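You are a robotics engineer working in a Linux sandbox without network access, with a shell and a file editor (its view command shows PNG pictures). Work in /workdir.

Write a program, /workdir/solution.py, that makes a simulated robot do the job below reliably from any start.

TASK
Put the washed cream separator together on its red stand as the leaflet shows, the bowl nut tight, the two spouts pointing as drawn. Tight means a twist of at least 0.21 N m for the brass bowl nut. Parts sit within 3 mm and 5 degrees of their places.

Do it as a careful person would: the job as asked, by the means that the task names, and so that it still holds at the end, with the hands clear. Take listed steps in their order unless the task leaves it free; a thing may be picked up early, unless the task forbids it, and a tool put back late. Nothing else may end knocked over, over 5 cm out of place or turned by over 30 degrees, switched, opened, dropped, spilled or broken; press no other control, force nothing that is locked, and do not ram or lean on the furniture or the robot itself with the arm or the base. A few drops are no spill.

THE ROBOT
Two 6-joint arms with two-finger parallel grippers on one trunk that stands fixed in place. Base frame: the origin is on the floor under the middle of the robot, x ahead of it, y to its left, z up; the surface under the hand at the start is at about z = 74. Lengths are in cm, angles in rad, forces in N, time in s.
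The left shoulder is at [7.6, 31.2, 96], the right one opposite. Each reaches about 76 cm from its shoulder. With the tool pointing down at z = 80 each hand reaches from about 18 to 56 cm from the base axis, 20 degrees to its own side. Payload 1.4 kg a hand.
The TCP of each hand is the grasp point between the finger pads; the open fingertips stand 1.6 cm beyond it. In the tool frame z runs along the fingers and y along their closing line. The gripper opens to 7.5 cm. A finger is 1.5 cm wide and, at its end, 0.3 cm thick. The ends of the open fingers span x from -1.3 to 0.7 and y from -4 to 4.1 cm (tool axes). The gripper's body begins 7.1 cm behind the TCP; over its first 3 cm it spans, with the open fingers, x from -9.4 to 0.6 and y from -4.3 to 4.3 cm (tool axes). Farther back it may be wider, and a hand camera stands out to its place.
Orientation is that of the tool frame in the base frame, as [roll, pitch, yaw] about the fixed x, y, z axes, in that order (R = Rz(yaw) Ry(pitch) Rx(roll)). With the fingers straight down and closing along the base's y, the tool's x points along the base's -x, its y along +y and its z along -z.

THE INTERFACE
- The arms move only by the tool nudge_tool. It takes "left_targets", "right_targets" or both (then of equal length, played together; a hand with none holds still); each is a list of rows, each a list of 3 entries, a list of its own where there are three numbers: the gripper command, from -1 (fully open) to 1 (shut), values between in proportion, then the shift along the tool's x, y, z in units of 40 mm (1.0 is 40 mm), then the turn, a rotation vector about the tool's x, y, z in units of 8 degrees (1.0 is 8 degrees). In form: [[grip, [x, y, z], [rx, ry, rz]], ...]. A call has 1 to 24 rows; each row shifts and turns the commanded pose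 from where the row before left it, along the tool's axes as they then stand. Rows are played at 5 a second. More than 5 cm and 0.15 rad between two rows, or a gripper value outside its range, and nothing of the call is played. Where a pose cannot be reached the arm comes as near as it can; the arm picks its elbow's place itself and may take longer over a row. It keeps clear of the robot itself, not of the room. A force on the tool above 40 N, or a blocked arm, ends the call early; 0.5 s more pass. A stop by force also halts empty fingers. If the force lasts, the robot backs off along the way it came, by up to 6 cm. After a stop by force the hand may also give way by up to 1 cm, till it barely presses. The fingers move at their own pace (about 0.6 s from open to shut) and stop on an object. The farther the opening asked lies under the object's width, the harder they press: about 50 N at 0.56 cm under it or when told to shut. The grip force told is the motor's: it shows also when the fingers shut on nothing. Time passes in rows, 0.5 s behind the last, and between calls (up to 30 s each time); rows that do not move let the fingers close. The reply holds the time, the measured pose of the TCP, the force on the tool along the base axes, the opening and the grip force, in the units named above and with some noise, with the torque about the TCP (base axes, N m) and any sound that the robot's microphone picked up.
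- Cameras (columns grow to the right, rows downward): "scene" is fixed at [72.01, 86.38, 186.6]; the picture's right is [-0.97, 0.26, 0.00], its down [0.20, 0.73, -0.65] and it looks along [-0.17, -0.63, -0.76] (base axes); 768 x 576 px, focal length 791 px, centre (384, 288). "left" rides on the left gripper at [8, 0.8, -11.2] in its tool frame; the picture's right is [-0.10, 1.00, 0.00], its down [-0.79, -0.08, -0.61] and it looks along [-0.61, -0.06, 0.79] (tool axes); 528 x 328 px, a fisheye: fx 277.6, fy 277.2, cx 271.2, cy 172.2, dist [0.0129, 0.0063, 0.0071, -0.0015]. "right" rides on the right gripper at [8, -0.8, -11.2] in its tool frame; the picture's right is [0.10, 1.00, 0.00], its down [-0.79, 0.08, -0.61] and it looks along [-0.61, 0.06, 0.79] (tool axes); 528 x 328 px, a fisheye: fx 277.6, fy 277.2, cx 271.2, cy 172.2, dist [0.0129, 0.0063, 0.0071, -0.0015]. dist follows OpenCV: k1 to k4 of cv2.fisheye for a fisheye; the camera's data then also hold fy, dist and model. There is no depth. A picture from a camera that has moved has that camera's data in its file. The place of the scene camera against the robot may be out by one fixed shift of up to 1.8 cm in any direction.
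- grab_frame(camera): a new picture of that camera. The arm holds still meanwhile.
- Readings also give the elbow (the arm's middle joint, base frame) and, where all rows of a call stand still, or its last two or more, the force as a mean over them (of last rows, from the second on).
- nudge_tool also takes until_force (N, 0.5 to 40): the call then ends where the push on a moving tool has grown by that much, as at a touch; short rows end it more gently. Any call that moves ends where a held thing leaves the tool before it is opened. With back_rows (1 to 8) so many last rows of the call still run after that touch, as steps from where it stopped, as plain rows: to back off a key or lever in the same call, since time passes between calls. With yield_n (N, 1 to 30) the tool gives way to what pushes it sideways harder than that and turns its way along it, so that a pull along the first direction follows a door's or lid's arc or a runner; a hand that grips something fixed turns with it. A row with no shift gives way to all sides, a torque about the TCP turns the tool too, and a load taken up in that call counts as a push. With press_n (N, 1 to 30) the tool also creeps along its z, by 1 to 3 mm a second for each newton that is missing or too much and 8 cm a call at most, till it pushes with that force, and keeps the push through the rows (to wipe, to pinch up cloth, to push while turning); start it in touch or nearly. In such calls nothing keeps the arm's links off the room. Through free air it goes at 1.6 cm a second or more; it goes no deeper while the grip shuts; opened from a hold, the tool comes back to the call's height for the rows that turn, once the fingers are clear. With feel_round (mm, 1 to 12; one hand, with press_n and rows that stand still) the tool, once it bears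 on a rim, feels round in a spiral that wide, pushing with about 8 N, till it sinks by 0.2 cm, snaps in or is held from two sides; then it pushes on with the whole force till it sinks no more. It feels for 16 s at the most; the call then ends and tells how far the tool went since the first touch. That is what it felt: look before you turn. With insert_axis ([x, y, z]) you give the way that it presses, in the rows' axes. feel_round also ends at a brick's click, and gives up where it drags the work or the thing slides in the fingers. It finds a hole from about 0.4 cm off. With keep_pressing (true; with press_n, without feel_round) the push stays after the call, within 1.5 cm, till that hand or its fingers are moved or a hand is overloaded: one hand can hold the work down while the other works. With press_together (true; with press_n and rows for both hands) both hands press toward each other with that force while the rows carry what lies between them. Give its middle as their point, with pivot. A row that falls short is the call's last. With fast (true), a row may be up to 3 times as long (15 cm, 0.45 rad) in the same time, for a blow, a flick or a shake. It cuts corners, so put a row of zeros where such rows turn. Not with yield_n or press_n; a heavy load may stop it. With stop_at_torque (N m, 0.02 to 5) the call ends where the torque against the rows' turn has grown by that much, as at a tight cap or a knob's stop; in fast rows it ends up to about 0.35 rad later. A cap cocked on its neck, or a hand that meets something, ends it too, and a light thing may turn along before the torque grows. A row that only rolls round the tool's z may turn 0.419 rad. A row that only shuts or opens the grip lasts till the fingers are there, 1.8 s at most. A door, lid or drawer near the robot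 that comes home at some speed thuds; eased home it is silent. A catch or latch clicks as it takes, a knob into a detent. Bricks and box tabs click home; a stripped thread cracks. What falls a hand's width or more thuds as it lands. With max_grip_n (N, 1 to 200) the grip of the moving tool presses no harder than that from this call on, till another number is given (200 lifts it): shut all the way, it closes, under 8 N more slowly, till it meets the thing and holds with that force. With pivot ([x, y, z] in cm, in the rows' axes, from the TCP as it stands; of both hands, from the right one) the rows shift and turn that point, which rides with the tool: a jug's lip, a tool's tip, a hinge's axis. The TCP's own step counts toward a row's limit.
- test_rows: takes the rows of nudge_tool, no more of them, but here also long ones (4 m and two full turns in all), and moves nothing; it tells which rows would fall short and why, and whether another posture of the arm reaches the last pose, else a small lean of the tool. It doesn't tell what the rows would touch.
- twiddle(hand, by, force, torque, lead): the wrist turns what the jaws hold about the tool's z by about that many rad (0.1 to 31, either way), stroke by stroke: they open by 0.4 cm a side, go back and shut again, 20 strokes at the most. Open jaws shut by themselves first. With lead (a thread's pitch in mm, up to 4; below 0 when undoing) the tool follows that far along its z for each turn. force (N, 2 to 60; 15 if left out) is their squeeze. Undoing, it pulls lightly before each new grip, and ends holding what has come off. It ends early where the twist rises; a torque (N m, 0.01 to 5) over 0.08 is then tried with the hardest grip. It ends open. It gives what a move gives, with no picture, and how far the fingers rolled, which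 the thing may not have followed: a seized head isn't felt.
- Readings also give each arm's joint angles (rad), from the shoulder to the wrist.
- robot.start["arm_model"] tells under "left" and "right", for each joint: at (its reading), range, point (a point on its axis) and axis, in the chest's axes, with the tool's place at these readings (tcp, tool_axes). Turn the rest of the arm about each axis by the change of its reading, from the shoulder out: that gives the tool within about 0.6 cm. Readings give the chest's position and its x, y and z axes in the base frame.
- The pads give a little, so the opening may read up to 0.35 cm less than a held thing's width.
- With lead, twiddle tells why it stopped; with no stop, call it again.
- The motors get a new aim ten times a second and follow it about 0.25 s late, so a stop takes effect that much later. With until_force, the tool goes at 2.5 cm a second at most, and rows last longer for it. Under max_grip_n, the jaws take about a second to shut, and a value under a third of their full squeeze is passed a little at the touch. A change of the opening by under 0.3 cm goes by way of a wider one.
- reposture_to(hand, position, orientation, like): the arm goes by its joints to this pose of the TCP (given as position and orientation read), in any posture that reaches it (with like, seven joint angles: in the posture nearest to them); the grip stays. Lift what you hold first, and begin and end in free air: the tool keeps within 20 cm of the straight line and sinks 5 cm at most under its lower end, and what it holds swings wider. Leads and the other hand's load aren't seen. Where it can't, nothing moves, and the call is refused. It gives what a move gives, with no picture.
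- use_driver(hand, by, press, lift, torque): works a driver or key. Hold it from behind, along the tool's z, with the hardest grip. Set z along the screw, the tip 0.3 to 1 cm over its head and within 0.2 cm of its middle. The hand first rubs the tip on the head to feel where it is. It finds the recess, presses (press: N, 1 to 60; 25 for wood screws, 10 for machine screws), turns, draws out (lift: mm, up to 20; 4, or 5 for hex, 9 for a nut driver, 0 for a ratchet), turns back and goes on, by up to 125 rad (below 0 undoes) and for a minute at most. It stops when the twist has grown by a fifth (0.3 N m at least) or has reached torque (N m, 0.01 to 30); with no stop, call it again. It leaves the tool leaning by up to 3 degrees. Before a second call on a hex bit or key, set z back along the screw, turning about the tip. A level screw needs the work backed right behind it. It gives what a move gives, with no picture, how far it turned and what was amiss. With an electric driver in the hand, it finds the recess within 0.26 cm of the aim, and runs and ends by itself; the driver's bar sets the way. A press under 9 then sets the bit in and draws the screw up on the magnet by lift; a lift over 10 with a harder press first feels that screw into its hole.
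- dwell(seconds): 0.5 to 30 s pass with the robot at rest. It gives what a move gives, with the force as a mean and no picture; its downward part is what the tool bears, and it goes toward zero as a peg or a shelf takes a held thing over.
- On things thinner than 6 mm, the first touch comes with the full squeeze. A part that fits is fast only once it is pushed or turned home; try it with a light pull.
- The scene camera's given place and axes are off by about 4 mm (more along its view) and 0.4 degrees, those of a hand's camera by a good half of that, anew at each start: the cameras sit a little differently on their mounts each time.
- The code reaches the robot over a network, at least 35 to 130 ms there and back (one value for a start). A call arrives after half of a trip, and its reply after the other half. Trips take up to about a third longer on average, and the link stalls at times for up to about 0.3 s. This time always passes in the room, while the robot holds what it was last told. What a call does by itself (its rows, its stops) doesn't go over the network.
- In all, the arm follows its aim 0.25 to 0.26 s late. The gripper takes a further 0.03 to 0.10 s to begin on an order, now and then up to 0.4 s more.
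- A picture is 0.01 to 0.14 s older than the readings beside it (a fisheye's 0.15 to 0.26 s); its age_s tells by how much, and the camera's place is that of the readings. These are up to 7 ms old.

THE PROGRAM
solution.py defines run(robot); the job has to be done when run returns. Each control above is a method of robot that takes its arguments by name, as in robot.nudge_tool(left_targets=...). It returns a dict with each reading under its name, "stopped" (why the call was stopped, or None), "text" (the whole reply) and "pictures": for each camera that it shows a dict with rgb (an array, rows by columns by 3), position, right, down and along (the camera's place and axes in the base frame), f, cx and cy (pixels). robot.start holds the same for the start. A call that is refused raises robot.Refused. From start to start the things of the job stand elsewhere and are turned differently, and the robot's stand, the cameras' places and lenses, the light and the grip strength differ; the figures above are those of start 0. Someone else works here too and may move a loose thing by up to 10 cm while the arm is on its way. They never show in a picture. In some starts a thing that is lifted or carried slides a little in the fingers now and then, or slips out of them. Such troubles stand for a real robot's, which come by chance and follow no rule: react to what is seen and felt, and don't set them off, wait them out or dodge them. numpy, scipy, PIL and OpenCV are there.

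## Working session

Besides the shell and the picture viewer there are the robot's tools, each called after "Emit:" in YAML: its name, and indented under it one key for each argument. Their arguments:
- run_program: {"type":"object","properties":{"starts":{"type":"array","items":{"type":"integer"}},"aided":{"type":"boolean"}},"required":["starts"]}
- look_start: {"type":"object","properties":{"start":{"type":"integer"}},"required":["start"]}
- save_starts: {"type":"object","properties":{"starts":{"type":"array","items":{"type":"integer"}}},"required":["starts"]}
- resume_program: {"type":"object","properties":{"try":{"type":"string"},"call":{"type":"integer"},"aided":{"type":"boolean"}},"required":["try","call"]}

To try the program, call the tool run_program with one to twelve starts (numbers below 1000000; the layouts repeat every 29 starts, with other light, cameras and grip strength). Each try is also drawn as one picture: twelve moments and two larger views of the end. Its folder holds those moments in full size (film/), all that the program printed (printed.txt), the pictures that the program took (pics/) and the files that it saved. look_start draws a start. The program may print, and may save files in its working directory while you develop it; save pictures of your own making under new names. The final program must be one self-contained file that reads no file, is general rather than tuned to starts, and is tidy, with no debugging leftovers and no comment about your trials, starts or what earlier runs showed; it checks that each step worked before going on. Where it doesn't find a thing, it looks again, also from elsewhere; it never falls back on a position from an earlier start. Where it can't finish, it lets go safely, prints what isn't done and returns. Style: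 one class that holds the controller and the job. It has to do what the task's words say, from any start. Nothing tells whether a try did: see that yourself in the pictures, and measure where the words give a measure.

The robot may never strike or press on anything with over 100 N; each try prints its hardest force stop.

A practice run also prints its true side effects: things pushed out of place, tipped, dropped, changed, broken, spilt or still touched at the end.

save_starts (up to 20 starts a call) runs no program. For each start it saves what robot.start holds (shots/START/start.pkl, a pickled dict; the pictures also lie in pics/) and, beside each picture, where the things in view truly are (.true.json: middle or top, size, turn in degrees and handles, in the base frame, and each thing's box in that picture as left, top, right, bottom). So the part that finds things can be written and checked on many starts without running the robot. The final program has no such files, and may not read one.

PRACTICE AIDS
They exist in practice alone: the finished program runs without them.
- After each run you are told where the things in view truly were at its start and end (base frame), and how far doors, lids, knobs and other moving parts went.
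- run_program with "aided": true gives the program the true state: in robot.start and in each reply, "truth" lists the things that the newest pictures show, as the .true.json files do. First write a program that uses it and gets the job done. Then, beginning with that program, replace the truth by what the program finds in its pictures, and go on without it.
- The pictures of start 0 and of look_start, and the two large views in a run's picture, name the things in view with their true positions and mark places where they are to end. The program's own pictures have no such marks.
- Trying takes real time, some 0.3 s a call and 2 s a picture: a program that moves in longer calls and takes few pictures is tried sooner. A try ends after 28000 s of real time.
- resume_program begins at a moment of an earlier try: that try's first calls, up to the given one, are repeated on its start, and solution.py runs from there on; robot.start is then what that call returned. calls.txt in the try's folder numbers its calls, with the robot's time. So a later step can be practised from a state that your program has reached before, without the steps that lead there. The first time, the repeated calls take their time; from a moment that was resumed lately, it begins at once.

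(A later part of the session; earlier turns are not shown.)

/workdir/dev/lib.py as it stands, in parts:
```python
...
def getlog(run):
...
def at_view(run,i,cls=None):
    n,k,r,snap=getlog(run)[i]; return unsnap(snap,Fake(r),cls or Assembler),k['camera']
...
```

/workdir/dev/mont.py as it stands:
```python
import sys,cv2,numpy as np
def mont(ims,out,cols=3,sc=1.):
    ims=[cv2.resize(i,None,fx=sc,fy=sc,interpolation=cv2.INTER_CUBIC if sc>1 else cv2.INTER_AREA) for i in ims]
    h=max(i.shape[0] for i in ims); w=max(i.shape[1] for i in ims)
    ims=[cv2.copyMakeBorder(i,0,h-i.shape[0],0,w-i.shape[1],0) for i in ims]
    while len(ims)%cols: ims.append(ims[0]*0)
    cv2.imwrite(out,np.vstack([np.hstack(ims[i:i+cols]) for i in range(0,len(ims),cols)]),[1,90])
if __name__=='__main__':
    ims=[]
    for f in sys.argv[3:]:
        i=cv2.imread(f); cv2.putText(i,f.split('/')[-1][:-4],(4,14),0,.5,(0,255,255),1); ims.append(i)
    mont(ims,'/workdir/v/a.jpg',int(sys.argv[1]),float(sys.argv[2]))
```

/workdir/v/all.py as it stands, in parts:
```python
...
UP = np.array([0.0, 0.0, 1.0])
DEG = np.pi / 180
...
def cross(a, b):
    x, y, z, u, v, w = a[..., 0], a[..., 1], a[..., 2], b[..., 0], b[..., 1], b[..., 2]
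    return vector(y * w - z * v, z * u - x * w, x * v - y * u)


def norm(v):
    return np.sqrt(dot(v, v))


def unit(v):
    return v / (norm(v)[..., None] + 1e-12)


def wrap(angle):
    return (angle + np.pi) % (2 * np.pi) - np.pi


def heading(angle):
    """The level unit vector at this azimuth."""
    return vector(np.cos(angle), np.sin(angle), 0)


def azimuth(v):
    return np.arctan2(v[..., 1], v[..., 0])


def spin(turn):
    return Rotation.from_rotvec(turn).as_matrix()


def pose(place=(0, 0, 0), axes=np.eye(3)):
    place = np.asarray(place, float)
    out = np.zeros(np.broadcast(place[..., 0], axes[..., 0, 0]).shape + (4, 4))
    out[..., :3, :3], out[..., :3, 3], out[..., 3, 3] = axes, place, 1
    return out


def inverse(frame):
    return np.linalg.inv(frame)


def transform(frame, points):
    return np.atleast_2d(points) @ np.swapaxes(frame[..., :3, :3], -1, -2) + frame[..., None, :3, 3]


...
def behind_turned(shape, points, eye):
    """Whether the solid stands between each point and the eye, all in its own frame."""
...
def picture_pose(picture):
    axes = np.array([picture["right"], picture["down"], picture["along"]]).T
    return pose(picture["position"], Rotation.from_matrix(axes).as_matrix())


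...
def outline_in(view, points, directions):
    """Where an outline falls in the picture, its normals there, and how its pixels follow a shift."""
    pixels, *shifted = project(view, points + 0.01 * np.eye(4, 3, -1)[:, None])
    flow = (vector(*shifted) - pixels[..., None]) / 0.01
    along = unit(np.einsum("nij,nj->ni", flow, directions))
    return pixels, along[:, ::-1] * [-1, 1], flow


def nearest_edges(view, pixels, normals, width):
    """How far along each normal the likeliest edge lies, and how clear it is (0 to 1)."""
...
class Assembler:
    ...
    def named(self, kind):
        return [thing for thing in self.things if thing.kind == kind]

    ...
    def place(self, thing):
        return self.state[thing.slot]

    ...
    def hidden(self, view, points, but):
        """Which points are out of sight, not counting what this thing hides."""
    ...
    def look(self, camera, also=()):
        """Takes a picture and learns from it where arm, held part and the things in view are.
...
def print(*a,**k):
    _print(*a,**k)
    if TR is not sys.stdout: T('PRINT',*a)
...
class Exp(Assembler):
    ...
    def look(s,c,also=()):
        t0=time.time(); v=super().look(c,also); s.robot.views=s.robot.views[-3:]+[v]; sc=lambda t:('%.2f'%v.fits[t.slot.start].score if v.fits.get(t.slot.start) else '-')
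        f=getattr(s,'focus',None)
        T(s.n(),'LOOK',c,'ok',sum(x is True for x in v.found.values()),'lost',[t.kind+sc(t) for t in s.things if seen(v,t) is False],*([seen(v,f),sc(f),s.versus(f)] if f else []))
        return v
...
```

```bash
cd /workdir; for s in 3 10; do sed -n '/STEP plug/,$p' runs/027_start$s/trace.txt | cut -c1-200 | grep -v '^END' | tail -48; done; cat dev/bundle2.py | head -70
```

```text
    route risk 0.36 legs 1 top 105 0.7s
673   r travel (17.0 -53.6 100.0) miss (-0.54 0.38 -0.38) (0.0 -0.5 -0.3) F(-2 3 -3) Tz-0.03/0.05 w7.45 g0.1 
    route risk 0.08 legs 2 top 100 0.2s
674   l travel (42.7 14.1 88.4) miss (0.11 0.07 -0.16) (0.4 -0.2 0.6) F(0 -0 2) Tz0.01/-0.02 w4.01 g0.1 
675 LOOK left ok 5 lost [] True 0.53 plug(43.25 13.87 75.60) TRUE(0.45 0.53 -0.20) tilt0
676   l pick (42.7 14.1 86.8) miss (-0.07 -0.01 -0.13) (0.2 -0.1 0.2) F(0 -0 2) Tz-0.01/-0.01 w4.01 g0.1 
677   l pick (42.7 14.1 84.6) miss (0.03 0.12 0.09) (-0.2 0.3 0.0) F(-0 1 3) Tz-0.04/0.0 w4.01 g0.0 
678   l settle (42.7 14.1 84.6) miss (-0.12 -0.01 -0.01) (0.0 0.1 -0.2) F(-1 1 -2) Tz0.05/-0.02 w4.01 g0.1 
679   l settle (42.7 14.1 84.6) miss (-0.11 -0.02 -0.02) (0.0 0.3 -0.2) F(2 -0 -2) Tz0.01/-0.03 w4.01 g0.0 
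680   l shut F(0 -0 0) Tz0.01/-0.02 w2.1 g23.6 
681   l pick (42.7 14.1 87.9) miss (0.03 0.00 0.07) (0.0 -0.0 0.1) F(1 -0 -3) Tz0.01/-0.01 w2.1 g23.4 
682 LOOK left ok 5 lost [] True 0.72 plug(43.52 13.83 78.89) lean0.9 TRUE(0.08 0.57 -0.19) tilt1
683 LOOK scene ok 4 lost [] None - plug(43.53 13.82 78.89) lean0.9 TRUE(0.07 0.58 -0.19) tilt1
    route risk 0.94 legs 3 top 116 0.9s
684   l travel (51.9 2.8 112.8) miss (0.22 -0.28 -0.18) (0.4 -0.5 0.2) F(-4 3 -4) Tz0.05/-0.04 w2.1 g23.9 
685 LOOK left ok 2 lost [] True 0.65 plug(52.67 2.28 104.16) lean1.2 TRUE(-0.07 1.22 -0.26) tilt1
686 LOOK scene ok 4 lost [] None - plug(52.68 2.28 104.16) lean1.2 TRUE(-0.08 1.22 -0.26) tilt1
687   l lower (51.5 3.1 111.2) miss (-0.07 0.25 0.16) (0.4 -0.3 0.2) F(4 -2 2) Tz0.0/-0.04 w2.1 g23.6 
688 LOOK left ok 2 lost [] True 0.61 plug(52.70 2.06 102.24) lean1.1 TRUE(-0.20 1.14 -0.34) tilt1
689 LOOK scene ok 4 lost [] None - plug(52.71 2.05 102.24) lean1.1 TRUE(-0.21 1.15 -0.34) tilt1
690   l settle (51.4 3.2 111.0) miss (0.04 0.08 0.04) (-0.0 -0.3 -0.1) F(4 -3 3) Tz0.0/-0.05 w2.1 g23.7 
691   l settle (51.4 3.2 111.0) miss (-0.05 -0.03 0.01) (-0.2 0.3 0.1) F(-0 2 -2) Tz0.0/-0.03 w2.08 g23.7 
692   l lower (51.4 3.2 105.6) miss (0.02 -0.09 -0.03) (-0.1 0.5 0.1) F(0 -1 -2) Tz0.05/-0.01 w2.08 g23.6 
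693 LOOK left ok 2 lost [] True 0.61 plug(52.81 2.29 96.79) lean0.7 TRUE(-0.41 1.21 -0.29) tilt2
694 LOOK scene ok 4 lost [] None - plug(52.82 2.28 96.80) lean0.7 TRUE(-0.42 1.22 -0.30) tilt2
695   l settle (51.4 3.3 105.4) miss (-0.01 -0.02 -0.17) (-0.1 0.5 0.1) F(-2 -0 -1) Tz0.04/-0.04 w2.08 g23.9 
696   l settle (51.4 3.3 105.4) miss (0.02 0.00 -0.16) (-0.2 0.1 0.1) F(-5 1 -2) Tz0.02/-0.06 w2.08 g23.3 
697   l settle (51.4 3.3 105.4) miss (0.02 0.05 0.01) (0.0 -0.1 -0.1) F(0 -1 2) Tz-0.01/0.03 w2.08 g23.1 
698   l lower (51.4 3.3 103.8) miss (-0.17 0.15 -0.35) (0.5 0.7 -0.1) F(2 -1 2) Tz-0.03/-0.05 w2.08 g23.5 
699   l lower (51.4 3.3 103.4) miss (-0.19 0.15 -0.39) (0.6 0.7 -0.2) F(2 -1 2) Tz-0.01/-0.04 w2.08 g23.5 
701   l lower (51.4 3.3 103.4) miss (-0.20 0.08 -0.11) (0.6 0.5 -0.0) F(-1 2 -3) Tz-0.03/-0.05 w2.08 g23.3 
702 LOOK left ok 1 lost ['plug-'] False - plug(53.02 2.18 94.76) lean0.8 TRUE(-0.42 1.22 -0.36) tilt3
703 LOOK scene ok 4 lost [] None - plug(52.95 2.21 94.75) lean0.8 TRUE(-0.35 1.19 -0.35) tilt3
704   l settle (51.2 3.3 103.5) miss (-0.11 0.14 -0.10) (0.4 0.3 0.2) F(0 -0 -2) Tz-0.03/-0.04 w2.08 g23.3 
705   l settle (51.2 3.3 103.5) miss (-0.03 0.14 -0.10) (0.2 0.3 -0.1) F(1 -1 -2) Tz0.0/-0.02 w2.08 g23.4 
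706   l settle (51.2 3.3 103.5) miss (-0.03 -0.16 -0.10) (0.1 -0.2 -0.2) F(-1 -1 -2) Tz0.01/-0.02 w2.08 g23.8 
LOWER plug True (0, 0)
707   l open F(1 -1 1) Tz-0.01/-0.03 w3.98 g0.0 
708 LOOK left ok 2 lost [] True 0.42 plug(52.75 2.21 94.46) TRUE(0.65 0.49 -0.16) tilt6
709 LOOK scene ok 5 lost [] True 0.51 plug(52.63 2.28 94.45) TRUE(0.77 0.42 -0.15) tilt6
MISFIT plug 0.28 (0.03 -0.09 0.01) lean (2.9 5.7) plug(52.63 2.28 94.45) TRUE(0.77 0.42 -0.15) tilt6
710   l withdraw (51.0 3.6 106.7) miss (0.09 -0.04 0.23) (-0.1 -0.3 0.2) F(-1 1 -2) Tz-0.03/-0.02 w3.98 g0.0 
CK 17 710
PRINT The cream separator is put together.
    route risk 0.62 legs 2 top 106 0.4s
712   l travel (17.0 53.6 100.0) miss (-0.35 -0.45 0.35) (0.4 0.3 0.8) F(-1 -3 -2) Tz-0.02/-0.03 w7.48 g0.1 
713 LOOK scene ok 4 lost ['plug0.22']
PRINT calls 713 real 2666 cpu 165 MB 347
PLAN plug left cost 1.56 tilt 52 askew -5 floor 7.7 (-0.6 -0.0 9.1) 0.2s
    route risk 0.72 legs 2 top 105 0.4s
675   r travel (17.0 -53.6 100.0) miss (-0.17 0.48 0.68) (-0.5 0.9 -0.5) F(-0 2 -1) Tz0.04/0.01 w7.49 g0.2 
    route risk 0.04 legs 2 top 100 0.2s
676   l travel (44.3 19.7 88.4) miss (0.15 0.15 0.18) (0.5 0.2 -1.5) F(-3 -1 0) Tz0.05/-0.02 w4.19 g0.0 
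677 LOOK left ok 5 lost [] True 0.55 plug(44.92 19.54 75.57) TRUE(0.08 -0.04 -0.17) tilt0
678   l pick (44.4 19.7 86.8) miss (0.10 0.08 -0.08) (-0.2 -0.2 0.3) F(1 -0 0) Tz0.0/0.02 w4.43 g0.9 
679   l pick (44.4 19.7 84.6) miss (0.03 0.03 0.02) (-0.1 0.1 0.2) F(-0 -1 3) Tz-0.05/0.0 w3.98 g0.1 
680   l shut F(0 0 -0) Tz-0.02/0.0 w2.08 g22.4 
681   l pick (44.4 19.7 88.1) miss (0.03 -0.03 0.12) (0.0 0.0 -0.0) F(0 0 -3) Tz0.02/0.02 w2.08 g22.0 
682 LOOK left ok 4 lost [] True 0.73 plug(45.16 19.36 78.76) lean1.4 TRUE(-0.16 0.14 -0.16) tilt0
683 LOOK scene ok 3 lost [] None - plug(45.16 19.36 78.75) lean1.4 TRUE(-0.16 0.14 -0.15) tilt0
    route risk 0.90 legs 3 top 116 0.6s
684   l travel (51.9 8.4 113.0) miss (0.18 -0.20 0.16) (-0.1 -0.2 -1.2) F(-4 1 -3) Tz0.06/0.02 w2.08 g22.6 
685 LOOK left ok 2 lost [] True 0.61 plug(52.68 8.04 103.77) lean1.0 TRUE(-0.38 0.16 -0.17) tilt1
686 LOOK scene ok 5 lost [] None - plug(52.68 8.04 103.77) lean1.0 TRUE(-0.38 0.16 -0.17) tilt1
687   l lower (51.7 8.6 111.5) miss (-0.03 0.07 0.10) (0.2 -0.4 -0.6) F(2 -0 1) Tz0.04/0.02 w2.08 g22.6 
688 LOOK left ok 2 lost [] True 0.64 plug(52.73 7.93 102.26) lean1.5 TRUE(-0.33 0.17 -0.16) tilt2
689 LOOK scene ok 5 lost [] None - plug(52.73 7.93 102.27) lean1.5 TRUE(-0.33 0.17 -0.17) tilt2
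690   l settle (51.6 8.6 111.3) miss (-0.04 0.03 0.09) (-0.2 0.1 0.3) F(4 -2 3) Tz0.04/-0.01 w2.08 g21.9 
691   l lower (51.6 8.6 105.9) miss (-0.04 0.06 -0.08) (-0.1 0.2 0.3) F(5 -2 2) Tz0.02/0.06 w2.08 g21.8 
692 LOOK left ok 2 lost [] True 0.69 plug(52.77 8.07 96.84) lean1.6 TRUE(-0.27 0.03 -0.24) tilt3
693 LOOK scene ok 5 lost [] None - plug(52.76 8.07 96.85) lean1.7 TRUE(-0.26 0.03 -0.25) tilt3
694   l settle (51.6 8.6 105.7) miss (0.04 0.03 -0.00) (-0.1 0.1 0.0) F(-1 0 -1) Tz-0.02/0.0 w2.08 g22.0 
695   l lower (51.6 8.6 104.0) miss (-0.07 -0.03 -0.22) (-0.0 0.2 -0.1) F(1 -1 1) Tz-0.02/0.0 w2.08 g21.8 
696   l lower (51.6 8.6 103.6) miss (-0.02 0.02 -0.06) (0.1 0.4 0.0) F(1 -0 2) Tz-0.01/0.01 w2.08 g21.6 
697 LOOK left ok 2 lost [] True 0.54 plug(52.05 8.08 94.85) lean4.7 TRUE(0.45 0.02 -0.45) tilt5
698 LOOK scene ok 5 lost [] None - plug(52.05 8.09 94.85) lean4.7 TRUE(0.45 0.01 -0.45) tilt5
699   l settle (51.6 8.6 103.5) miss (0.01 0.13 -0.01) (0.7 -0.7 0.2) F(3 -0 2) Tz-0.01/0.01 w2.08 g21.8 
700   l settle (51.6 8.6 103.5) miss (0.05 0.09 -0.02) (0.6 0.2 0.0) F(3 -1 3) Tz-0.07/0.01 w2.08 g22.5 
701   l settle (51.6 8.6 103.5) miss (0.00 -0.01 -0.01) (-0.1 0.2 -0.0) F(-4 2 -2) Tz0.01/0.03 w2.08 g22.3 
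LOWER plug True (0, 0)
702   l open F(-4 2 -1) Tz0.0/0.03 w4.0 g0.0 
703 LOOK left ok 1 lost [] None - plug(52.80 7.96 94.40) TRUE(0.30 0.04 -0.00) tilt1
704 LOOK scene ok 5 lost [] None - plug(52.80 7.96 94.40) TRUE(0.30 0.04 0.00) tilt0
MISFIT plug None (-0.12 -0.05 -0.01) lean () plug(52.80 7.96 94.40) TRUE(0.30 0.04 0.00) tilt0
705   l withdraw (51.7 8.7 106.6) miss (-0.12 -0.03 0.18) (-0.1 -0.0 -0.1) F(0 -1 -2) Tz-0.05/-0.01 w4.0 g0.1 
    route risk 0.56 legs 2 top 108 0.2s
706   l travel (46.1 11.8 108.3) miss (0.02 0.13 -0.08) (0.4 0.6 -1.5) F(-3 2 -3) Tz0.04/0.05 w7.48 g0.1 
707 LOOK left ok 2 lost [] True 0.63 plug(52.88 8.06 94.31) TRUE(0.22 -0.06 0.09) tilt0
708 LOOK scene ok 5 lost [] None - plug(52.90 8.08 94.31) TRUE(0.20 -0.08 0.09) tilt0
MISFIT plug 0.43 (-0.03 0.05 -0.10) lean (5.2) plug(52.90 8.08 94.31) TRUE(0.20 -0.08 0.09) tilt0
CK 17 708
PRINT The cream separator is put together.
    route risk 0.00 legs 2 top 108 0.2s
709   l travel (17.0 53.6 100.0) miss (0.87 0.71 0.27) (-0.0 0.5 -1.0) F(-0 0 -1) Tz-0.03/0.01 w7.48 g0.0 
710 LOOK scene ok 4 lost []
PRINT calls 710 real 2539 cpu 174 MB 355
from lib import *
V=pickle.load(open('../v/b1.pkl','rb'))+pickle.load(open('../v/b2.pkl','rb'))
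OFF={}; n=0
for k in SHAPES: OFF[k]=n; n+=2*len(SHAPES[k].profile)
NP=n; K={}
for v in V:
    for j in v:
        if j['key'] not in K: K[j['key']]=n; n+=3
H=np.zeros((n,n)); g=np.zeros(n)
for v in V:
    idx=np.unique(np.concatenate([np.r_[OFF[j['kind']]+np.arange(j['Jp'].shape[1]),K[j['key']]+np.arange(3)] for j in v])); pos={a:b for b,a in enumerate(idx)}
    h=np.zeros((len(idx)+6,)*2); b=np.zeros(len(idx)+6)
    for j in v:
        c=np.r_[[pos[OFF[j['kind']]+a] for a in range(j['Jp'].shape[1])],[pos[K[j['key']]+a] for a in range(3)],len(idx)+np.arange(6)]
        J=np.c_[j['Jp'],j['Jt'],j['Jc']]; w=j['w']*.1; h[np.ix_(c,c)]+=J.T@(J*w[:,None]); b[c]+=J.T@(w*j['r'])
    h[-6:,-6:]+=np.diag([1,1,1,1e3,1e3,1e3]); G=h[:-6,-6:]@np.linalg.inv(h[-6:,-6:])
    H[np.ix_(idx,idx)]+=h[:-6,:-6]-G@h[-6:,:-6]; g[idx]+=b[:-6]-G@b[-6:]
pr=np.r_[np.full(NP,1/.05**2),np.tile([1/.035**2,1/.035**2,1/.015**2],len(K))]
for k in SHAPES:
    P=SHAPES[k].profile
    for i,(r,z) in enumerate(P):
        if z==0: pr[OFF[k]+2*i+1]=1/.005**2
C=np.linalg.inv(H+np.diag(pr)); x=C@g; sd=np.sqrt(np.diag(C))
for k in SHAPES:
    print(k,sum(j['kind']==k for v in V for j in v))
    print('   ',' '.join('(%g%s,%g%s)'%(r,'%+.2f'%x[OFF[k]+2*i] if sd[OFF[k]+2*i]<.03 else '',z,'%+.2f'%x[OFF[k]+2*i+1] if sd[OFF[k]+2*i+1]<.03 and z else '')+('*' if i in SHAPES[k].rims else '') for i,(r,z) in enumerate(SHAPES[k].profile)))
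for key in K:
    if key[1]=='stand': print(key,x[K[key]:K[key]+3])
pickle.dump((OFF,x[:NP],sd[:NP]),open('../v/bx.pkl','wb'))
```

```bash
cd /workdir; for s in 3 16 28 10 18 20; do echo == $s; grep -E 'POINT|^END (stand|white|yellow|chamber|tank|float|plug|base|nut|hood)|MISFIT (white|yellow|chamber|tank|float)' runs/027_start$s/trace.txt | cut -c1-170; done; ls runs/027_start16; cat dev/tr.py
```

```text
== 3
MISFIT white spout 0.40 (0.03 -0.08 -0.02) lean (0.3 0.2) white spout(52.59 2.29 81.02) yaw90.2±10.5 TRUE(0.45 0.58 -0.02) tilt0 yaw97.0
POINT 5.4 stand -178.2±0.5 white spout(52.59 2.29 81.00) yaw97.2±0.7 TRUE(0.46 0.58 -0.00) tilt0 yaw97.0
MISFIT white spout 0.11 (-0.01 -0.00 -0.04) lean (0.4 0.2) white spout(52.57 2.36 80.99) yaw92.0±0.5 TRUE(0.48 0.70 0.01) tilt0 yaw93.0
POINT 0.5 stand -178.6±0.5 white spout(52.57 2.36 80.99) yaw92.0±0.5 TRUE(0.48 0.70 0.01) tilt0 yaw93.0
MISFIT yellow spout 0.12 (0.01 0.05 -0.05) lean (0.4 0.5) yellow spout(52.63 2.48 86.98) yaw-88.4±0.5 TRUE(0.37 0.57 0.02) tilt0 yaw-88.0
POINT 0.3 stand -178.1±0.5 yellow spout(52.63 2.48 86.98) yaw-88.4±0.5 TRUE(0.37 0.57 0.02) tilt0 yaw-88.0
MISFIT chamber 0.25 (-0.04 -0.03 -0.02) lean (0.3) chamber(52.54 2.39 90.41) TRUE(0.46 0.61 -0.01) tilt0
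MISFIT float 0.27 (-0.10 0.02 0.01) lean (0.8) float(52.49 2.43 91.44) TRUE(0.51 0.67 -0.04) tilt0
MISFIT tank 0.42 (-0.02 0.05 0.13) lean (0.1) tank(52.56 2.47 93.56) TRUE(0.54 0.53 -0.16) tilt0
END stand(52.61 2.37 74.03) yaw-178.6±0.5 (0.00 0.00 0.00)
END chamber(52.63 2.37 90.43) TRUE(0.47 0.53 -0.03) tilt0 (0.03 0.00 16.40)
END float(52.62 2.33 91.50) (0.01 -0.03 17.47)
END yellow spout(52.49 2.43 87.02) yaw-89.1±0.5 TRUE(0.51 0.52 -0.02) tilt0 yaw-88.0 (-0.11 0.06 12.99)
END base(52.61 2.37 81.81) (0.00 0.01 7.78)
END plug(52.56 2.35 94.39) TRUE(0.84 0.35 -0.09) tilt6 (-0.04 -0.02 20.36)
END nut(52.51 2.38 89.08) (-0.10 0.02 15.05)
END tank(52.56 2.35 93.51) TRUE(0.54 0.55 -0.11) tilt0 (-0.04 -0.02 19.47)
END hood(52.54 2.40 83.10) (-0.06 0.03 9.07)
END white spout(52.60 2.41 81.01) yaw91.5±0.5 TRUE(0.45 0.55 -0.01) tilt0 yaw93.0 (-0.01 0.04 6.98)
== 16
MISFIT white spout 0.33 (0.06 -0.04 -0.03) lean (0.5 0.2) white spout(52.96 -2.15 81.00) yaw40.1±0.5 TRUE(0.06 0.11 -0.00) tilt0 yaw40.0
POINT 51.7 stand -178.2±0.5 white spout(52.96 -2.15 81.00) yaw40.1±0.5 TRUE(0.06 0.11 -0.00) tilt0 yaw40.0
MISFIT white spout 0.33 (-0.01 0.07 -0.03) lean (0.2 0.2) white spout(52.88 -2.05 80.99) yaw92.2±2.8 TRUE(0.07 0.10 0.01) tilt0 yaw87.0
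POINT 6.1 stand -178.0±0.5 white spout(52.88 -2.05 80.99) yaw85.9±0.8 TRUE(0.07 0.11 0.01) tilt0 yaw87.0
MISFIT white spout 0.32 (-0.07 0.02 -0.05) lean (0.3 0.3) white spout(52.84 -2.09 80.98) yaw92.0±10.8 TRUE(0.11 0.15 0.02) tilt0 yaw95.0
POINT 1.8 stand -178.1±0.5 white spout(52.83 -2.09 80.98) yaw93.7±0.9 TRUE(0.12 0.15 0.02) tilt0 yaw95.0
MISFIT yellow spout 0.15 (-0.04 -0.01 -0.03) lean (0.3 0.4) yellow spout(52.84 -2.13 87.00) yaw-87.6±0.5 TRUE(0.11 0.08 0.00) tilt0 yaw-87.0
POINT 0.4 stand -178.0±0.5 yellow spout(52.84 -2.13 87.00) yaw-87.6±0.5 TRUE(0.11 0.08 0.00) tilt0 yaw-87.0
MISFIT chamber 0.48 (0.07 0.02 -0.04) lean (0.4 0.2) chamber(52.96 -2.11 90.39) TRUE(0.04 0.11 0.01) tilt0
MISFIT float 0.27 (-0.01 0.12 0.04) lean (0.8) float(52.87 -2.01 91.46) TRUE(0.23 0.31 -0.06) tilt0
MISFIT tank 0.80 (0.14 0.15 -0.05) lean (1.0 0.2) tank(53.03 -1.97 93.38) TRUE(0.07 0.17 0.02) tilt0
END stand(52.89 -2.16 74.02) yaw-178.1±0.5 (0.00 0.00 0.00)
END yellow spout(52.82 -1.95 87.03) yaw-87.2±0.5 TRUE(0.03 0.10 -0.03) tilt0 yaw-87.0 (-0.07 0.21 13.00)
END float(52.94 -2.05 91.54) (0.05 0.11 17.52)
END chamber(52.91 -1.91 90.44) TRUE(0.09 0.11 -0.04) tilt0 (0.02 0.25 16.41)
END nut(52.86 -2.18 89.09) (-0.02 -0.02 15.07)
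END white spout(52.84 -2.09 81.04) yaw94.2±0.5 TRUE(0.11 0.15 -0.04) tilt0 yaw95.0 (-0.05 0.07 7.01)
END tank(52.95 -1.98 93.43) TRUE(0.05 0.18 -0.03) tilt0 (0.06 0.18 19.40)
END plug(52.95 -1.97 94.41) TRUE(0.05 0.17 -0.01) tilt0 (0.06 0.19 20.39)
END hood(52.87 -2.22 83.12) (-0.02 -0.06 9.09)
END base(52.86 -2.14 81.82) (-0.03 0.02 7.80)
== 28
MISFIT white spout 0.21 (0.03 0.02 0.01) lean (0.5 0.6) white spout(57.68 2.96 81.03) yaw139.7±0.5 TRUE(0.27 -0.13 -0.03) tilt0 yaw139.0
POINT 49.8 stand -180.1±0.5 white spout(57.68 2.96 81.03) yaw139.7±0.5 TRUE(0.27 -0.13 -0.03) tilt0 yaw139.0
MISFIT white spout 0.42 (0.06 0.07 0.06) lean (0.6 0.3) white spout(57.70 3.01 81.08) yaw89.7±0.5 TRUE(0.40 -0.06 -0.08) tilt0 yaw90.0
POINT 0.6 stand -179.7±0.5 white spout(57.70 3.01 81.08) yaw89.7±0.5 TRUE(0.40 -0.06 -0.08) tilt0 yaw90.0
MISFIT yellow spout 0.26 (-0.06 0.10 0.01) lean (0.6 0.4) yellow spout(57.59 3.06 87.03) yaw-89.6±2.9 TRUE(0.36 0.09 -0.03) tilt0 yaw-87.0
POINT 0.5 stand -179.3±0.5 yellow spout(57.59 3.06 87.05) yaw-88.9±0.8 TRUE(0.36 0.08 -0.05) tilt0 yaw-87.0
MISFIT chamber 0.37 (-0.07 0.10 -0.02) lean (0.8 0.1) chamber(57.49 3.05 90.40) TRUE(0.41 0.15 -0.00) tilt0
MISFIT float 0.26 (-0.17 0.13 0.03) lean (0.4) float(57.41 3.05 91.45) TRUE(0.39 0.05 -0.05) tilt0
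MISFIT tank 0.71 (0.03 0.32 -0.00) lean (0.2 0.2) tank(57.55 3.32 93.42) TRUE(0.45 0.08 -0.02) tilt0
END stand(57.50 3.01 74.02) yaw-179.8±0.5 (0.00 0.00 0.00)
END float(57.34 3.22 91.47) (-0.16 0.21 17.45)
END chamber(57.52 3.39 90.46) TRUE(0.48 -0.09 -0.06) tilt0 (0.01 0.37 16.44)
END yellow spout(57.50 3.30 87.06) yaw-88.3±0.5 TRUE(0.55 -0.05 -0.06) tilt0 yaw-87.0 (-0.00 0.28 13.05)
END white spout(57.49 3.19 81.08) yaw90.0±0.5 TRUE(0.51 -0.04 -0.08) tilt0 yaw90.0 (-0.02 0.18 7.06)
END plug(57.35 3.51 94.29) TRUE(0.25 0.09 0.01) tilt5 (-0.15 0.49 20.27)
END hood(57.42 2.99 83.16) (-0.09 -0.02 9.15)
END base(57.42 3.07 81.86) (-0.08 0.05 7.84)
END tank(57.41 3.52 93.47) TRUE(0.49 -0.02 -0.07) tilt0 (-0.09 0.51 19.45)
END nut(57.47 3.06 89.14) (-0.04 0.04 15.12)
== 10
MISFIT white spout 0.27 (-0.04 0.04 -0.02) lean (0.4 0.5) white spout(52.84 8.03 80.99) yaw50.6±0.6 TRUE(0.11 0.02 0.01) tilt0 yaw52.0
POINT 38.8 stand 179.5±0.5 white spout(52.84 8.03 80.99) yaw50.6±0.6 TRUE(0.11 0.02 0.01) tilt0 yaw52.0
MISFIT white spout 0.27 (-0.05 -0.03 -0.00) lean (0.2 0.6) white spout(52.84 7.94 81.01) yaw88.7±0.5 TRUE(0.16 0.01 -0.01) tilt0 yaw90.0
POINT 0.5 stand 179.3±0.5 white spout(52.84 7.94 81.01) yaw88.7±0.5 TRUE(0.16 0.01 -0.01) tilt0 yaw90.0
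MISFIT yellow spout 0.61 (-0.09 -0.10 0.00) lean (0.1 0.4) yellow spout(52.81 7.87 87.02) yaw-90.6±10.5 TRUE(0.04 0.08 -0.02) tilt0 yaw-91.0
POINT 0.1 stand 179.3±0.5 yellow spout(52.79 7.91 87.02) yaw-90.6±10.5 TRUE(0.06 0.04 -0.02) tilt0 yaw-91.0
MISFIT chamber 0.24 (-0.01 -0.06 0.06) lean (0.1 0.2) chamber(52.89 7.93 90.48) TRUE(0.11 -0.03 -0.08) tilt0
MISFIT float 0.28 (0.03 -0.07 0.08) lean (0.1) float(52.94 7.91 91.50) TRUE(0.16 -0.01 -0.10) tilt0
MISFIT tank 0.37 (-0.06 -0.10 0.03) lean (0.1 0.3) tank(52.86 7.90 93.45) TRUE(0.04 0.00 -0.05) tilt0
END stand(52.93 8.03 74.01) yaw179.5±0.5 (0.00 0.00 0.00)
END float(53.02 7.95 91.49) (0.10 -0.08 17.48)
END nut(52.79 7.91 89.14) (-0.14 -0.12 15.13)
END white spout(52.94 8.00 81.03) yaw89.4±0.5 TRUE(0.06 -0.05 -0.03) tilt0 yaw90.0 (0.01 -0.03 7.01)
END yellow spout(52.99 8.02 87.03) yaw-92.6±0.5 TRUE(0.06 -0.07 -0.03) tilt0 yaw-91.0 (0.06 -0.01 13.02)
END hood(52.98 8.00 83.12) (0.05 -0.03 9.11)
END base(52.91 7.97 81.81) (-0.02 -0.06 7.79)
END plug(52.92 8.08 94.43) TRUE(0.18 -0.08 -0.03) tilt0 (-0.01 0.05 20.41)
END chamber(52.97 7.95 90.45) TRUE(0.03 0.05 -0.05) tilt0 (0.05 -0.08 16.44)
END tank(52.88 8.06 93.50) TRUE(0.12 0.04 -0.10) tilt0 (-0.04 0.04 19.49)
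== 18
MISFIT white spout 0.42 (-0.05 -0.08 -0.00) lean (0.5 0.1) white spout(42.96 -39.49 80.99) yaw44.2±0.6 TRUE(0.13 0.47 0.01) tilt0 yaw48.0
POINT 1.4 stand 135.7±0.5 white spout(42.96 -39.49 80.99) yaw44.2±0.6 TRUE(0.13 0.47 0.01) tilt0 yaw48.0
MISFIT yellow spout 0.17 (-0.04 -0.01 -0.06) lean (0.2 0.1) yellow spout(42.97 -39.40 86.93) yaw-134.2±0.5 TRUE(0.11 0.45 0.07) tilt0 yaw-134.0
POINT 0.5 stand 135.2±0.5 yellow spout(42.97 -39.40 86.93) yaw-134.2±0.5 TRUE(0.11 0.45 0.07) tilt0 yaw-134.0
MISFIT chamber 0.45 (0.03 -0.11 -0.02) lean (0.2 0.1) chamber(43.04 -39.46 90.37) TRUE(0.06 0.46 0.03) tilt0
MISFIT float 0.46 (0.01 0.04 0.04) lean (0.3) float(43.00 -39.31 91.43) TRUE(0.20 0.51 -0.03) tilt0
MISFIT tank 0.29 (0.09 -0.00 0.09) lean (0.1 0.0) tank(43.06 -39.35 93.48) TRUE(0.34 0.55 -0.08) tilt0
END stand(42.97 -39.35 73.99) yaw135.4±0.5 (0.00 0.00 0.00)
END float(42.95 -39.42 91.45) TRUE(0.35 0.62 -0.05) tilt0 (-0.02 -0.07 17.46)
END yellow spout(42.96 -39.36 87.03) yaw-134.4±0.5 TRUE(0.21 0.51 -0.03) tilt0 yaw-134.0 (-0.00 -0.01 13.03)
END chamber(42.96 -39.38 90.44) TRUE(0.24 0.58 -0.04) tilt0 (-0.01 -0.03 16.44)
END nut(42.85 -39.25 89.19) TRUE(0.35 0.35 -0.09) tilt0 yaw19.0 base(43.2 -38.9 81.8) t0 y-150.0 (-0.12 0.10 15.19)
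END hood(42.90 -39.38 83.12) TRUE(0.20 0.38 -0.02) tilt0 (-0.07 -0.04 9.12)
END base(42.89 -39.32 81.87) TRUE(0.31 0.42 -0.07) tilt0 (-0.08 0.02 7.87)
END tank(42.91 -39.35 93.49) TRUE(0.19 0.55 -0.09) tilt0 (-0.06 -0.00 19.50)
END plug(42.91 -39.35 94.40) TRUE(0.19 0.55 -0.00) tilt0 (-0.06 -0.00 20.41)
END white spout(42.93 -39.46 81.02) yaw47.2±0.5 TRUE(0.16 0.44 -0.02) tilt0 yaw48.0 (-0.03 -0.11 7.03)
== 20
MISFIT white spout 0.47 (-0.05 0.09 0.02) lean (0.3 0.1) white spout(47.61 2.86 81.05) yaw90.0±0.5 TRUE(0.29 0.19 -0.05) tilt0 yaw90.0
POINT 1.6 stand 178.4±0.5 white spout(47.61 2.86 81.05) yaw90.0±0.5 TRUE(0.29 0.19 -0.05) tilt0 yaw90.0
MISFIT yellow spout 0.12 (-0.01 0.07 0.02) lean (0.2 0.0) yellow spout(47.66 2.86 87.05) yaw-92.0±2.7 TRUE(0.34 0.19 -0.05) tilt0 yaw-90.0
POINT 0.2 stand 178.3±0.5 yellow spout(47.66 2.86 87.05) yaw-92.0±2.7 TRUE(0.34 0.19 -0.05) tilt0 yaw-90.0
MISFIT chamber 0.28 (0.03 0.07 0.08) lean (0.1 0.1) chamber(47.73 2.88 90.51) TRUE(0.27 0.22 -0.11) tilt0
MISFIT float 0.33 (0.05 0.04 0.10) lean (0.2) float(47.74 2.85 91.52) TRUE(0.36 0.15 -0.12) tilt0
MISFIT tank 0.82 (0.15 0.20 0.11) lean (0.8 0.2) tank(47.84 3.01 93.53) TRUE(0.36 0.19 -0.13) tilt0
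END stand(47.69 2.81 74.02) yaw178.2±0.5 (0.00 0.00 0.00)
END float(47.74 2.94 91.58) (0.05 0.13 17.55)
END chamber(47.74 2.97 90.52) TRUE(0.36 0.23 -0.12) tilt0 (0.05 0.16 16.50)
END yellow spout(47.69 2.89 87.06) yaw-92.0±2.7 TRUE(0.31 0.16 -0.06) tilt0 yaw-90.0 (0.01 0.08 13.04)
END white spout(47.65 2.87 81.05) yaw90.1±0.5 TRUE(0.25 0.18 -0.05) tilt0 yaw90.0 (-0.04 0.07 7.03)
END base(47.67 2.81 81.81) (-0.02 0.00 7.79)
END plug(47.89 3.05 94.46) TRUE(0.31 0.05 -0.06) tilt0 (0.21 0.25 20.44)
END hood(47.74 2.70 83.15) (0.05 -0.11 9.13)
END nut(47.64 2.78 89.14) (-0.05 -0.02 15.12)
END tank(47.86 3.05 93.57) TRUE(0.34 0.15 -0.17) tilt0 (0.18 0.25 19.55)
calls.txt
ck_0_73.pkl
ck_10_359.pkl
ck_11_381.pkl
ck_12_659.pkl
ck_13_692.pkl
ck_14_715.pkl
ck_15_741.pkl
ck_16_771.pkl
ck_17_807.pkl
ck_1_101.pkl
ck_2_129.pkl
ck_3_159.pkl
ck_4_190.pkl
ck_5_215.pkl
ck_6_246.pkl
ck_7_272.pkl
ck_8_299.pkl
ck_9_326.pkl
film
film.png
log.pkl
pics
printed.txt
solution.py
trace.txt
from lib import *
L=getlog(sys.argv[1])
for i in map(int,sys.argv[3:]):
    T=L[i][2].get('truth',[]); T=T['things'] if isinstance(T,dict) else T
    for t in T:
        if any(k in t['name'] for k in sys.argv[2].split(',')): print(i,{k:v for k,v in t.items() if k not in('box','size','handles')})
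```

```bash
cd /workdir; cat > dev/t1.py <<'E'
import json,glob
for s in (3,16,20,28,10,18):
    seen=set()
    for f in sorted(glob.glob(f'/workdir/shots/{s}/pics/*.true.json')):
        J=json.load(open(f))
        for t in J['things']:
            if t['name'] in seen: continue
            seen.add(t['name'])
            if not any(k in t['name'] for k in ('disc','bowl','ring','float','stopper')): print(s,{k:v for k,v in t.items() if k not in('box',)})
    print([k for k in J if k!='things'])
E
python dev/t1.py | cut -c1-230
```

```text
3 {'name': 'white milk spout', 'centre': [66.0, 34.3, 77.3], 'size': [17.3, 11.6, 6.6], 'yaw': 84.0, 'tilt': 0, 'foot_top_z': [74.0, 80.6]}
3 {'name': 'yellow cream spout', 'centre': [44.2, -29.5, 76.0], 'size': [17.3, 11.6, 4.0], 'yaw': -32.0, 'tilt': 0, 'foot_top_z': [74.0, 78.0]}
3 {'name': 'milk tank', 'centre': [68.0, -28.8, 78.2], 'size': [17.0, 17.0, 8.5], 'yaw': -79.0, 'tilt': 0, 'foot_top_z': [74.0, 82.5]}
['time_s']
16 {'name': 'white milk spout', 'centre': [65.0, 29.3, 77.3], 'size': [17.3, 11.6, 6.6], 'yaw': -38.0, 'tilt': 0, 'foot_top_z': [74.0, 80.6]}
16 {'name': 'yellow cream spout', 'centre': [38.1, -36.0, 76.0], 'size': [17.3, 11.6, 4.0], 'yaw': 3.0, 'tilt': 0, 'foot_top_z': [74.0, 78.0]}
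16 {'name': 'milk tank', 'centre': [73.7, -41.8, 78.2], 'size': [17.0, 17.0, 8.5], 'yaw': 97.0, 'tilt': 0, 'foot_top_z': [74.0, 82.5]}
['time_s']
20 {'name': 'white milk spout', 'centre': [57.7, 31.0, 77.3], 'size': [17.3, 11.6, 6.6], 'yaw': 83.0, 'tilt': 0, 'foot_top_z': [74.0, 80.6]}
20 {'name': 'yellow cream spout', 'centre': [35.0, -38.3, 76.0], 'size': [17.3, 11.6, 4.0], 'yaw': 116.0, 'tilt': 0, 'foot_top_z': [74.0, 78.0]}
20 {'name': 'milk tank', 'centre': [77.8, -32.7, 78.2], 'size': [17.0, 17.0, 8.5], 'yaw': -44.0, 'tilt': 0, 'foot_top_z': [74.0, 82.5]}
['time_s']
28 {'name': 'white milk spout', 'centre': [72.6, 32.9, 77.3], 'size': [17.3, 11.6, 6.6], 'yaw': -116.0, 'tilt': 0, 'foot_top_z': [74.0, 80.6]}
28 {'name': 'yellow cream spout', 'centre': [49.8, -26.0, 76.0], 'size': [17.3, 11.6, 4.0], 'yaw': -172.0, 'tilt': 0, 'foot_top_z': [74.0, 78.0]}
28 {'name': 'milk tank', 'centre': [80.4, -36.3, 78.2], 'size': [17.0, 17.0, 8.5], 'yaw': 48.0, 'tilt': 0, 'foot_top_z': [74.0, 82.5]}
['time_s']
10 {'name': 'white milk spout', 'centre': [64.0, 41.9, 77.3], 'size': [17.3, 11.6, 6.6], 'yaw': -20.0, 'tilt': 0, 'foot_top_z': [74.0, 80.6]}
10 {'name': 'yellow cream spout', 'centre': [40.9, -30.8, 76.0], 'size': [17.3, 11.6, 4.0], 'yaw': 124.0, 'tilt': 0, 'foot_top_z': [74.0, 78.0]}
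10 {'name': 'milk tank', 'centre': [72.0, -28.5, 78.2], 'size': [17.0, 17.0, 8.5], 'yaw': -1.0, 'tilt': 0, 'foot_top_z': [74.0, 82.5]}
['time_s']
18 {'name': 'white milk spout', 'centre': [78.9, -34.4, 77.3], 'size': [17.3, 11.6, 6.6], 'yaw': 138.0, 'tilt': 0, 'foot_top_z': [74.0, 80.6]}
18 {'name': 'yellow cream spout', 'centre': [18.1, -49.7, 76.0], 'size': [17.3, 11.6, 4.0], 'yaw': -52.0, 'tilt': 0, 'foot_top_z': [74.0, 78.0]}
18 {'name': 'milk tank', 'centre': [29.0, -72.1, 78.2], 'size': [17.0, 17.0, 8.5], 'yaw': -135.0, 'tilt': 0, 'foot_top_z': [74.0, 82.5]}
['time_s']
```

```bash
cd /workdir/dev; cat > lab1.py <<'E'
from lib import *
from multiprocessing import Pool
def one(run):
    out=[]; L=getlog(run)
    for i,(n,k,r,snap) in enumerate(L):
        if n!='grab_frame' or not snap: continue
        A,c=at_view(run,i)
        if not A.named('stand'): continue
        st=A.named('stand')[0]; P=A.place(st)
        if c=='scene' and i%7: continue
        cam=picture_pose(r['pictures'][c])[:3,3]
        true=np.round(st.yaw/(np.pi/4))*np.pi/4
        if st.yaw_doubt>.3 or abs(wrap(azimuth(cam-P)-true))>100*DEG: continue
        if c!='scene' and i>130 and i%3: continue
        v=A.look(c)
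        if not seen(v,st): continue
        P=A.place(st); F=pose(P,spin(true*UP)); eye=transform(inverse(F),v.pose[:3,3])[0]
        res=[]
        for end in(-1,1):
            h=np.linspace(3.3,5,12); a=end*33.5*DEG
            pts=(6.75-.107*h)[:,None]*heading(a+0*h)+h[:,None]*UP
            W=transform(F,pts)
            sh=~(behind_turned(st.shape,pts,eye)|A.hidden(v,W,st))
            if sh.mean()<.7: res+= [np.nan,np.nan]; continue
            pix,nrm,flow=outline_in(v,W[sh],np.tile(UP,(sh.sum(),1)))
            g=np.einsum('ni,nij,nj->n',nrm,flow,cross(UP,W[sh]-P))*DEG
            d,cl=nearest_edges(v,pix,nrm,max(2.5,abs(g.mean())*5))
            res+=[np.median(d/g),abs(g.mean())]
        out.append((run,i,c,azimuth(eye)/DEG,norm(eye),np.arcsin(unit(eye)[2])/DEG,*res,(A.named('stand')[0].yaw-true)/DEG))
    return out
if __name__=='__main__':
    with Pool(4) as p: R=sum(p.map(one,['027_start%d'%s for s in(3,16,20,28,10,18,12,21)]),[])
    pickle.dump(R,open('../v/lab1.pkl','wb'))
E
nproc; time python lab1.py; python - <<'E'
import pickle,numpy as np
R=pickle.load(open('/workdir/v/lab1.pkl','rb'))
print(len(R))
for run in sorted({r[0] for r in R}):
    rr=[r for r in R if r[0]==run and not(np.isnan(r[6]) and np.isnan(r[8]))]
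    print(run,len(rr))
    for r in rr[::max(1,len(rr)//9)]: print('   %4d %-5s az%4.0f d%4.0f el%3.0f  ends %5.1f (%.1f) %5.1f (%.1f) est %.1f'%r[1:])
E
```

```text
2
375
027_start10 32
      5 left  az -27 d  50 el 43  ends  -0.3 (0.7)  -5.5 (0.2) est 0.1
     11 left  az -41 d  55 el 40  ends  -1.4 (0.7) -15.9 (0.1) est 0.5
     18 right az  40 d  53 el 44  ends   4.6 (0.1)   0.7 (0.7) est 0.9
     38 left  az  -2 d  30 el  6  ends   nan (nan)  -1.9 (0.9) est 1.2
     70 scene az -57 d 145 el 38  ends  -2.2 (0.6)  34.1 (0.0) est -0.4
     94 left  az -28 d  19 el 40  ends   nan (nan)   7.7 (0.1) est 1.4
    123 left  az -28 d  21 el 52  ends   nan (nan)  90.6 (0.0) est 1.4
    198 left  az -28 d  21 el 49  ends   nan (nan)  -1.6 (0.0) est 1.4
    327 left  az -28 d  20 el 45  ends   nan (nan)  -7.3 (0.1) est 0.7
    480 left  az -85 d  46 el 14  ends   1.2 (0.4)   nan (nan) est 0.7
    686 scene az -57 d 145 el 38  ends  -2.3 (0.6)  40.3 (0.0) est 0.0
027_start12 36
      6 left  az -24 d  51 el 43  ends   0.1 (0.7)  -2.4 (0.3) est 4.2
     15 right az  39 d  50 el 45  ends -14.4 (0.1)   1.5 (0.7) est 1.0
     49 scene az -67 d 116 el 56  ends   1.6 (0.5)  11.0 (0.2) est -0.4
     70 left  az -20 d  29 el 15  ends   nan (nan)  -0.5 (0.5) est -0.2
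     95 left  az  10 d  29 el 24  ends   nan (nan)  -1.4 (1.3) est 0.0
    171 left  az -28 d  20 el 46  ends   nan (nan)   2.3 (0.1) est 0.0
    630 left  az -12 d  56 el 39  ends  -0.5 (0.6)  -2.2 (0.4) est -0.1
    749 scene az  68 d 116 el 56  ends  -4.5 (0.2)  -2.2 (0.5) est -4.2
    896 scene az  68 d 116 el 56  ends  -5.2 (0.2)   1.9 (0.5) est 0.5
027_start16 38
      5 left  az -35 d  49 el 45  ends  -0.9 (0.7)  -5.5 (0.1) est 1.1
     14 right az  31 d  50 el 44  ends   3.0 (0.2)   1.5 (0.7) est 0.4
     35 left  az -27 d  35 el 12  ends  -0.5 (1.1)   nan (nan) est 1.4
     78 right az  25 d  28 el 15  ends   1.1 (0.4)   nan (nan) est 1.6
    106 left  az  -2 d  22 el 32  ends   nan (nan)  -2.5 (1.3) est 1.2
    128 right az  33 d  22 el 51  ends   1.0 (0.1)   nan (nan) est 0.6
    195 right az  -2 d  25 el 30  ends   0.5 (1.2)   nan (nan) est 0.6
    627 right az  32 d  36 el 56  ends  10.2 (0.1)   nan (nan) est 2.0
    714 scene az  71 d 115 el 43  ends  -4.0 (0.2)   1.2 (0.5) est 2.0
    780 left  az -48 d  29 el 25  ends  -2.6 (1.4)  -2.1 (0.1) est 0.0
027_start18 36
      7 left  az -18 d  57 el 37  ends  -1.4 (0.6)  -0.9 (0.3) est -0.5
     16 right az  12 d  44 el 54  ends   1.6 (0.4)   nan (nan) est -1.0
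     41 right az  34 d  24 el 58  ends  -1.1 (0.2)   nan (nan) est 0.2
     53 right az   0 d  29 el 15  ends   1.4 (1.0)  -1.4 (1.0) est 0.2
     90 right az  34 d  23 el 58  ends   0.4 (0.2)   nan (nan) est 0.2
    121 right az  36 d  21 el 49  ends   5.4 (0.2)   nan (nan) est 0.2
    294 right az  34 d  20 el 46  ends   9.7 (0.1)   nan (nan) est 0.2
    477 right az  67 d  45 el 18  ends   nan (nan)   3.8 (0.6) est 0.7
    518 scene az  70 d 146 el 41  ends  -9.8 (0.2)   2.4 (0.5) est 0.2
027_start20 35
      5 left  az -38 d  48 el 45  ends  -2.0 (0.8)   9.5 (0.1) est -1.6
     11 left  az -49 d  53 el 42  ends  -2.8 (0.7)  64.5 (0.0) est -0.9
     18 right az  40 d  51 el 48  ends  11.5 (0.1)   0.0 (0.7) est -0.9
     63 left  az -38 d  25 el 59  ends   nan (nan)   3.7 (0.3) est -2.1
     79 right az  31 d  31 el 15  ends   0.0 (0.3)   0.6 (1.3) est -1.9
     98 right az  44 d  19 el 40  ends   2.2 (0.4)   nan (nan) est -1.9
    113 right az  60 d  43 el 46  ends -12.1 (0.2)   2.5 (0.7) est -0.5
    141 right az  44 d  22 el 54  ends   0.4 (0.4)   nan (nan) est 0.4
    276 left  az -51 d  34 el 23  ends  -2.0 (1.1)  -5.5 (0.1) est 0.2
    378 left  az   8 d  20 el 30  ends   nan (nan)  -2.2 (1.8) est 0.2
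    700 scene az -77 d 108 el 47  ends  -1.5 (0.5)   nan (nan) est -1.8
    735 scene az -77 d 108 el 47  ends  -1.6 (0.5)   nan (nan) est -1.5
027_start21 22
      5 left  az -23 d  49 el 44  ends  -0.6 (0.7)  -2.6 (0.3) est -0.1
      9 left  az -38 d  55 el 40  ends  -1.2 (0.7)  -9.5 (0.1) est -0.1
     14 right az  28 d  56 el 39  ends   4.7 (0.2)   0.4 (0.6) est -0.1
     18 right az  56 d  59 el 36  ends -20.8 (0.1)   2.6 (0.6) est 0.5
     46 left  az -28 d  19 el 41  ends   nan (nan)  -2.5 (0.1) est -0.3
     59 right az  28 d  29 el 15  ends   nan (nan)   0.4 (1.4) est -0.3
     73 right az  43 d  19 el 40  ends   4.7 (0.4)   nan (nan) est -0.3
     97 right az  43 d  19 el 38  ends   0.4 (0.4)   nan (nan) est -0.3
    124 left  az -27 d  22 el 50  ends   nan (nan)   2.7 (0.1) est -0.3
    150 left  az -28 d  20 el 42  ends   nan (nan)  -0.0 (0.1) est -0.3
    207 left  az -28 d  21 el 49  ends   nan (nan)  12.9 (0.1) est -0.4
027_start28 34
      5 left  az -29 d  50 el 44  ends  -0.6 (0.7)  -3.4 (0.2) est 0.4
     11 left  az -42 d  59 el 37  ends  -1.8 (0.6) -15.0 (0.1) est -0.1
     18 right az  34 d  55 el 44  ends   8.0 (0.1)   2.0 (0.6) est 0.8
     44 left  az -28 d  19 el 42  ends   nan (nan)   9.1 (0.1) est 0.9
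     56 left  az -20 d  29 el 15  ends   0.5 (1.3)  -3.2 (0.5) est 1.2
     80 left  az -27 d  19 el 42  ends   nan (nan)   7.3 (0.1) est 0.6
    108 left  az -43 d  43 el 14  ends  -0.9 (0.9) -16.3 (0.1) est 0.4
    153 left  az -27 d  20 el 46  ends   nan (nan)  11.6 (0.1) est 0.2
    207 left  az -32 d  21 el 48  ends   nan (nan)   0.5 (0.1) est 0.2
    602 scene az -66 d 113 el 44  ends  -2.5 (0.6)  12.5 (0.2) est 0.3
    658 scene az -66 d 113 el 44  ends  -2.5 (0.6)  12.3 (0.2) est 0.6
    777 scene az -66 d 113 el 44  ends  -2.6 (0.6)   9.5 (0.2) est 0.1
027_start3 33
      5 left  az -33 d  50 el 44  ends  -1.0 (0.7)  -7.2 (0.2) est 0.7
     11 left  az -44 d  57 el 39  ends  -2.1 (0.6) -25.3 (0.0) est 0.0
     18 right az  36 d  54 el 45  ends  11.6 (0.1)   2.1 (0.7) est 0.6
     52 left  az -21 d  32 el 14  ends  -0.3 (1.2)   3.9 (0.5) est 0.4
     72 left  az -34 d  19 el 40  ends   nan (nan)   0.2 (0.1) est 0.4
     91 left  az -34 d  22 el 50  ends   nan (nan)   8.4 (0.1) est 0.4
    113 left  az -34 d  20 el 44  ends   nan (nan)  -1.1 (0.1) est 0.4
    171 left  az -52 d  39 el 19  ends  -2.3 (0.9)   nan (nan) est 0.3
    255 left  az -36 d  41 el 19  ends   nan (nan)   0.3 (0.2) est 0.3
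    525 scene az  55 d 116 el 52  ends -14.6 (0.0)   2.4 (0.5) est 1.8
    624 right az  83 d  31 el 14  ends   nan (nan)   0.2 (0.6) est 1.9
real	4m25.078s
user	6m30.454s
sys	0m13.650s
```

```bash
cd /workdir/dev; python - <<'E'
import pickle,numpy as np
from scipy.optimize import least_squares
R=pickle.load(open('/workdir/v/lab1.pkl','rb')); runs=sorted({r[0] for r in R}); D=[]
for r in R:
    for e,(o,g) in zip((-1,1),(r[6:8],r[8:10])):
        if g>.42:
            eye=r[4]*np.cos(np.radians(r[5]))*np.exp(1j*np.radians(r[3])); rel=np.angle((eye-6.3*np.exp(1j*e*.585))*np.exp(-1j*e*.585))
            D.append((runs.index(r[0]),e,rel,o,g,r[2]=='scene'))
D=np.array(D,float); k=D[:,0].astype(int)
f=lambda x:(x[2+k]+D[:,1]*x[0]-np.degrees(x[1]*np.tan(D[:,2])/6.3)-D[:,3])*np.minimum(D[:,4],.8)
s=least_squares(f,np.zeros(2+len(runs)),loss='cauchy',f_scale=.4); print(len(D),s.x.round(2),np.median(abs(f(s.x))))
res=f(s.x)/np.minimum(D[:,4],.8); print(np.percentile(abs(res),[50,75,90,95]))
for sc in(0,1):
  for e in(-1,1): m=(D[:,5]==sc)&(D[:,1]==e); print(sc,e,m.sum(),np.median(res[m]).round(2))
E
```

```text
189 [ 0.94 -0.26 -0.21 -0.33  0.23 -0.07 -0.14 -0.11  0.22 -0.01] 0.2759669160713806
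[0.41622139 0.93771227 2.21074863 5.50285016]
0 -1 68 -0.02
0 1 77 -0.14
1 -1 20 0.01
1 1 24 0.33
```

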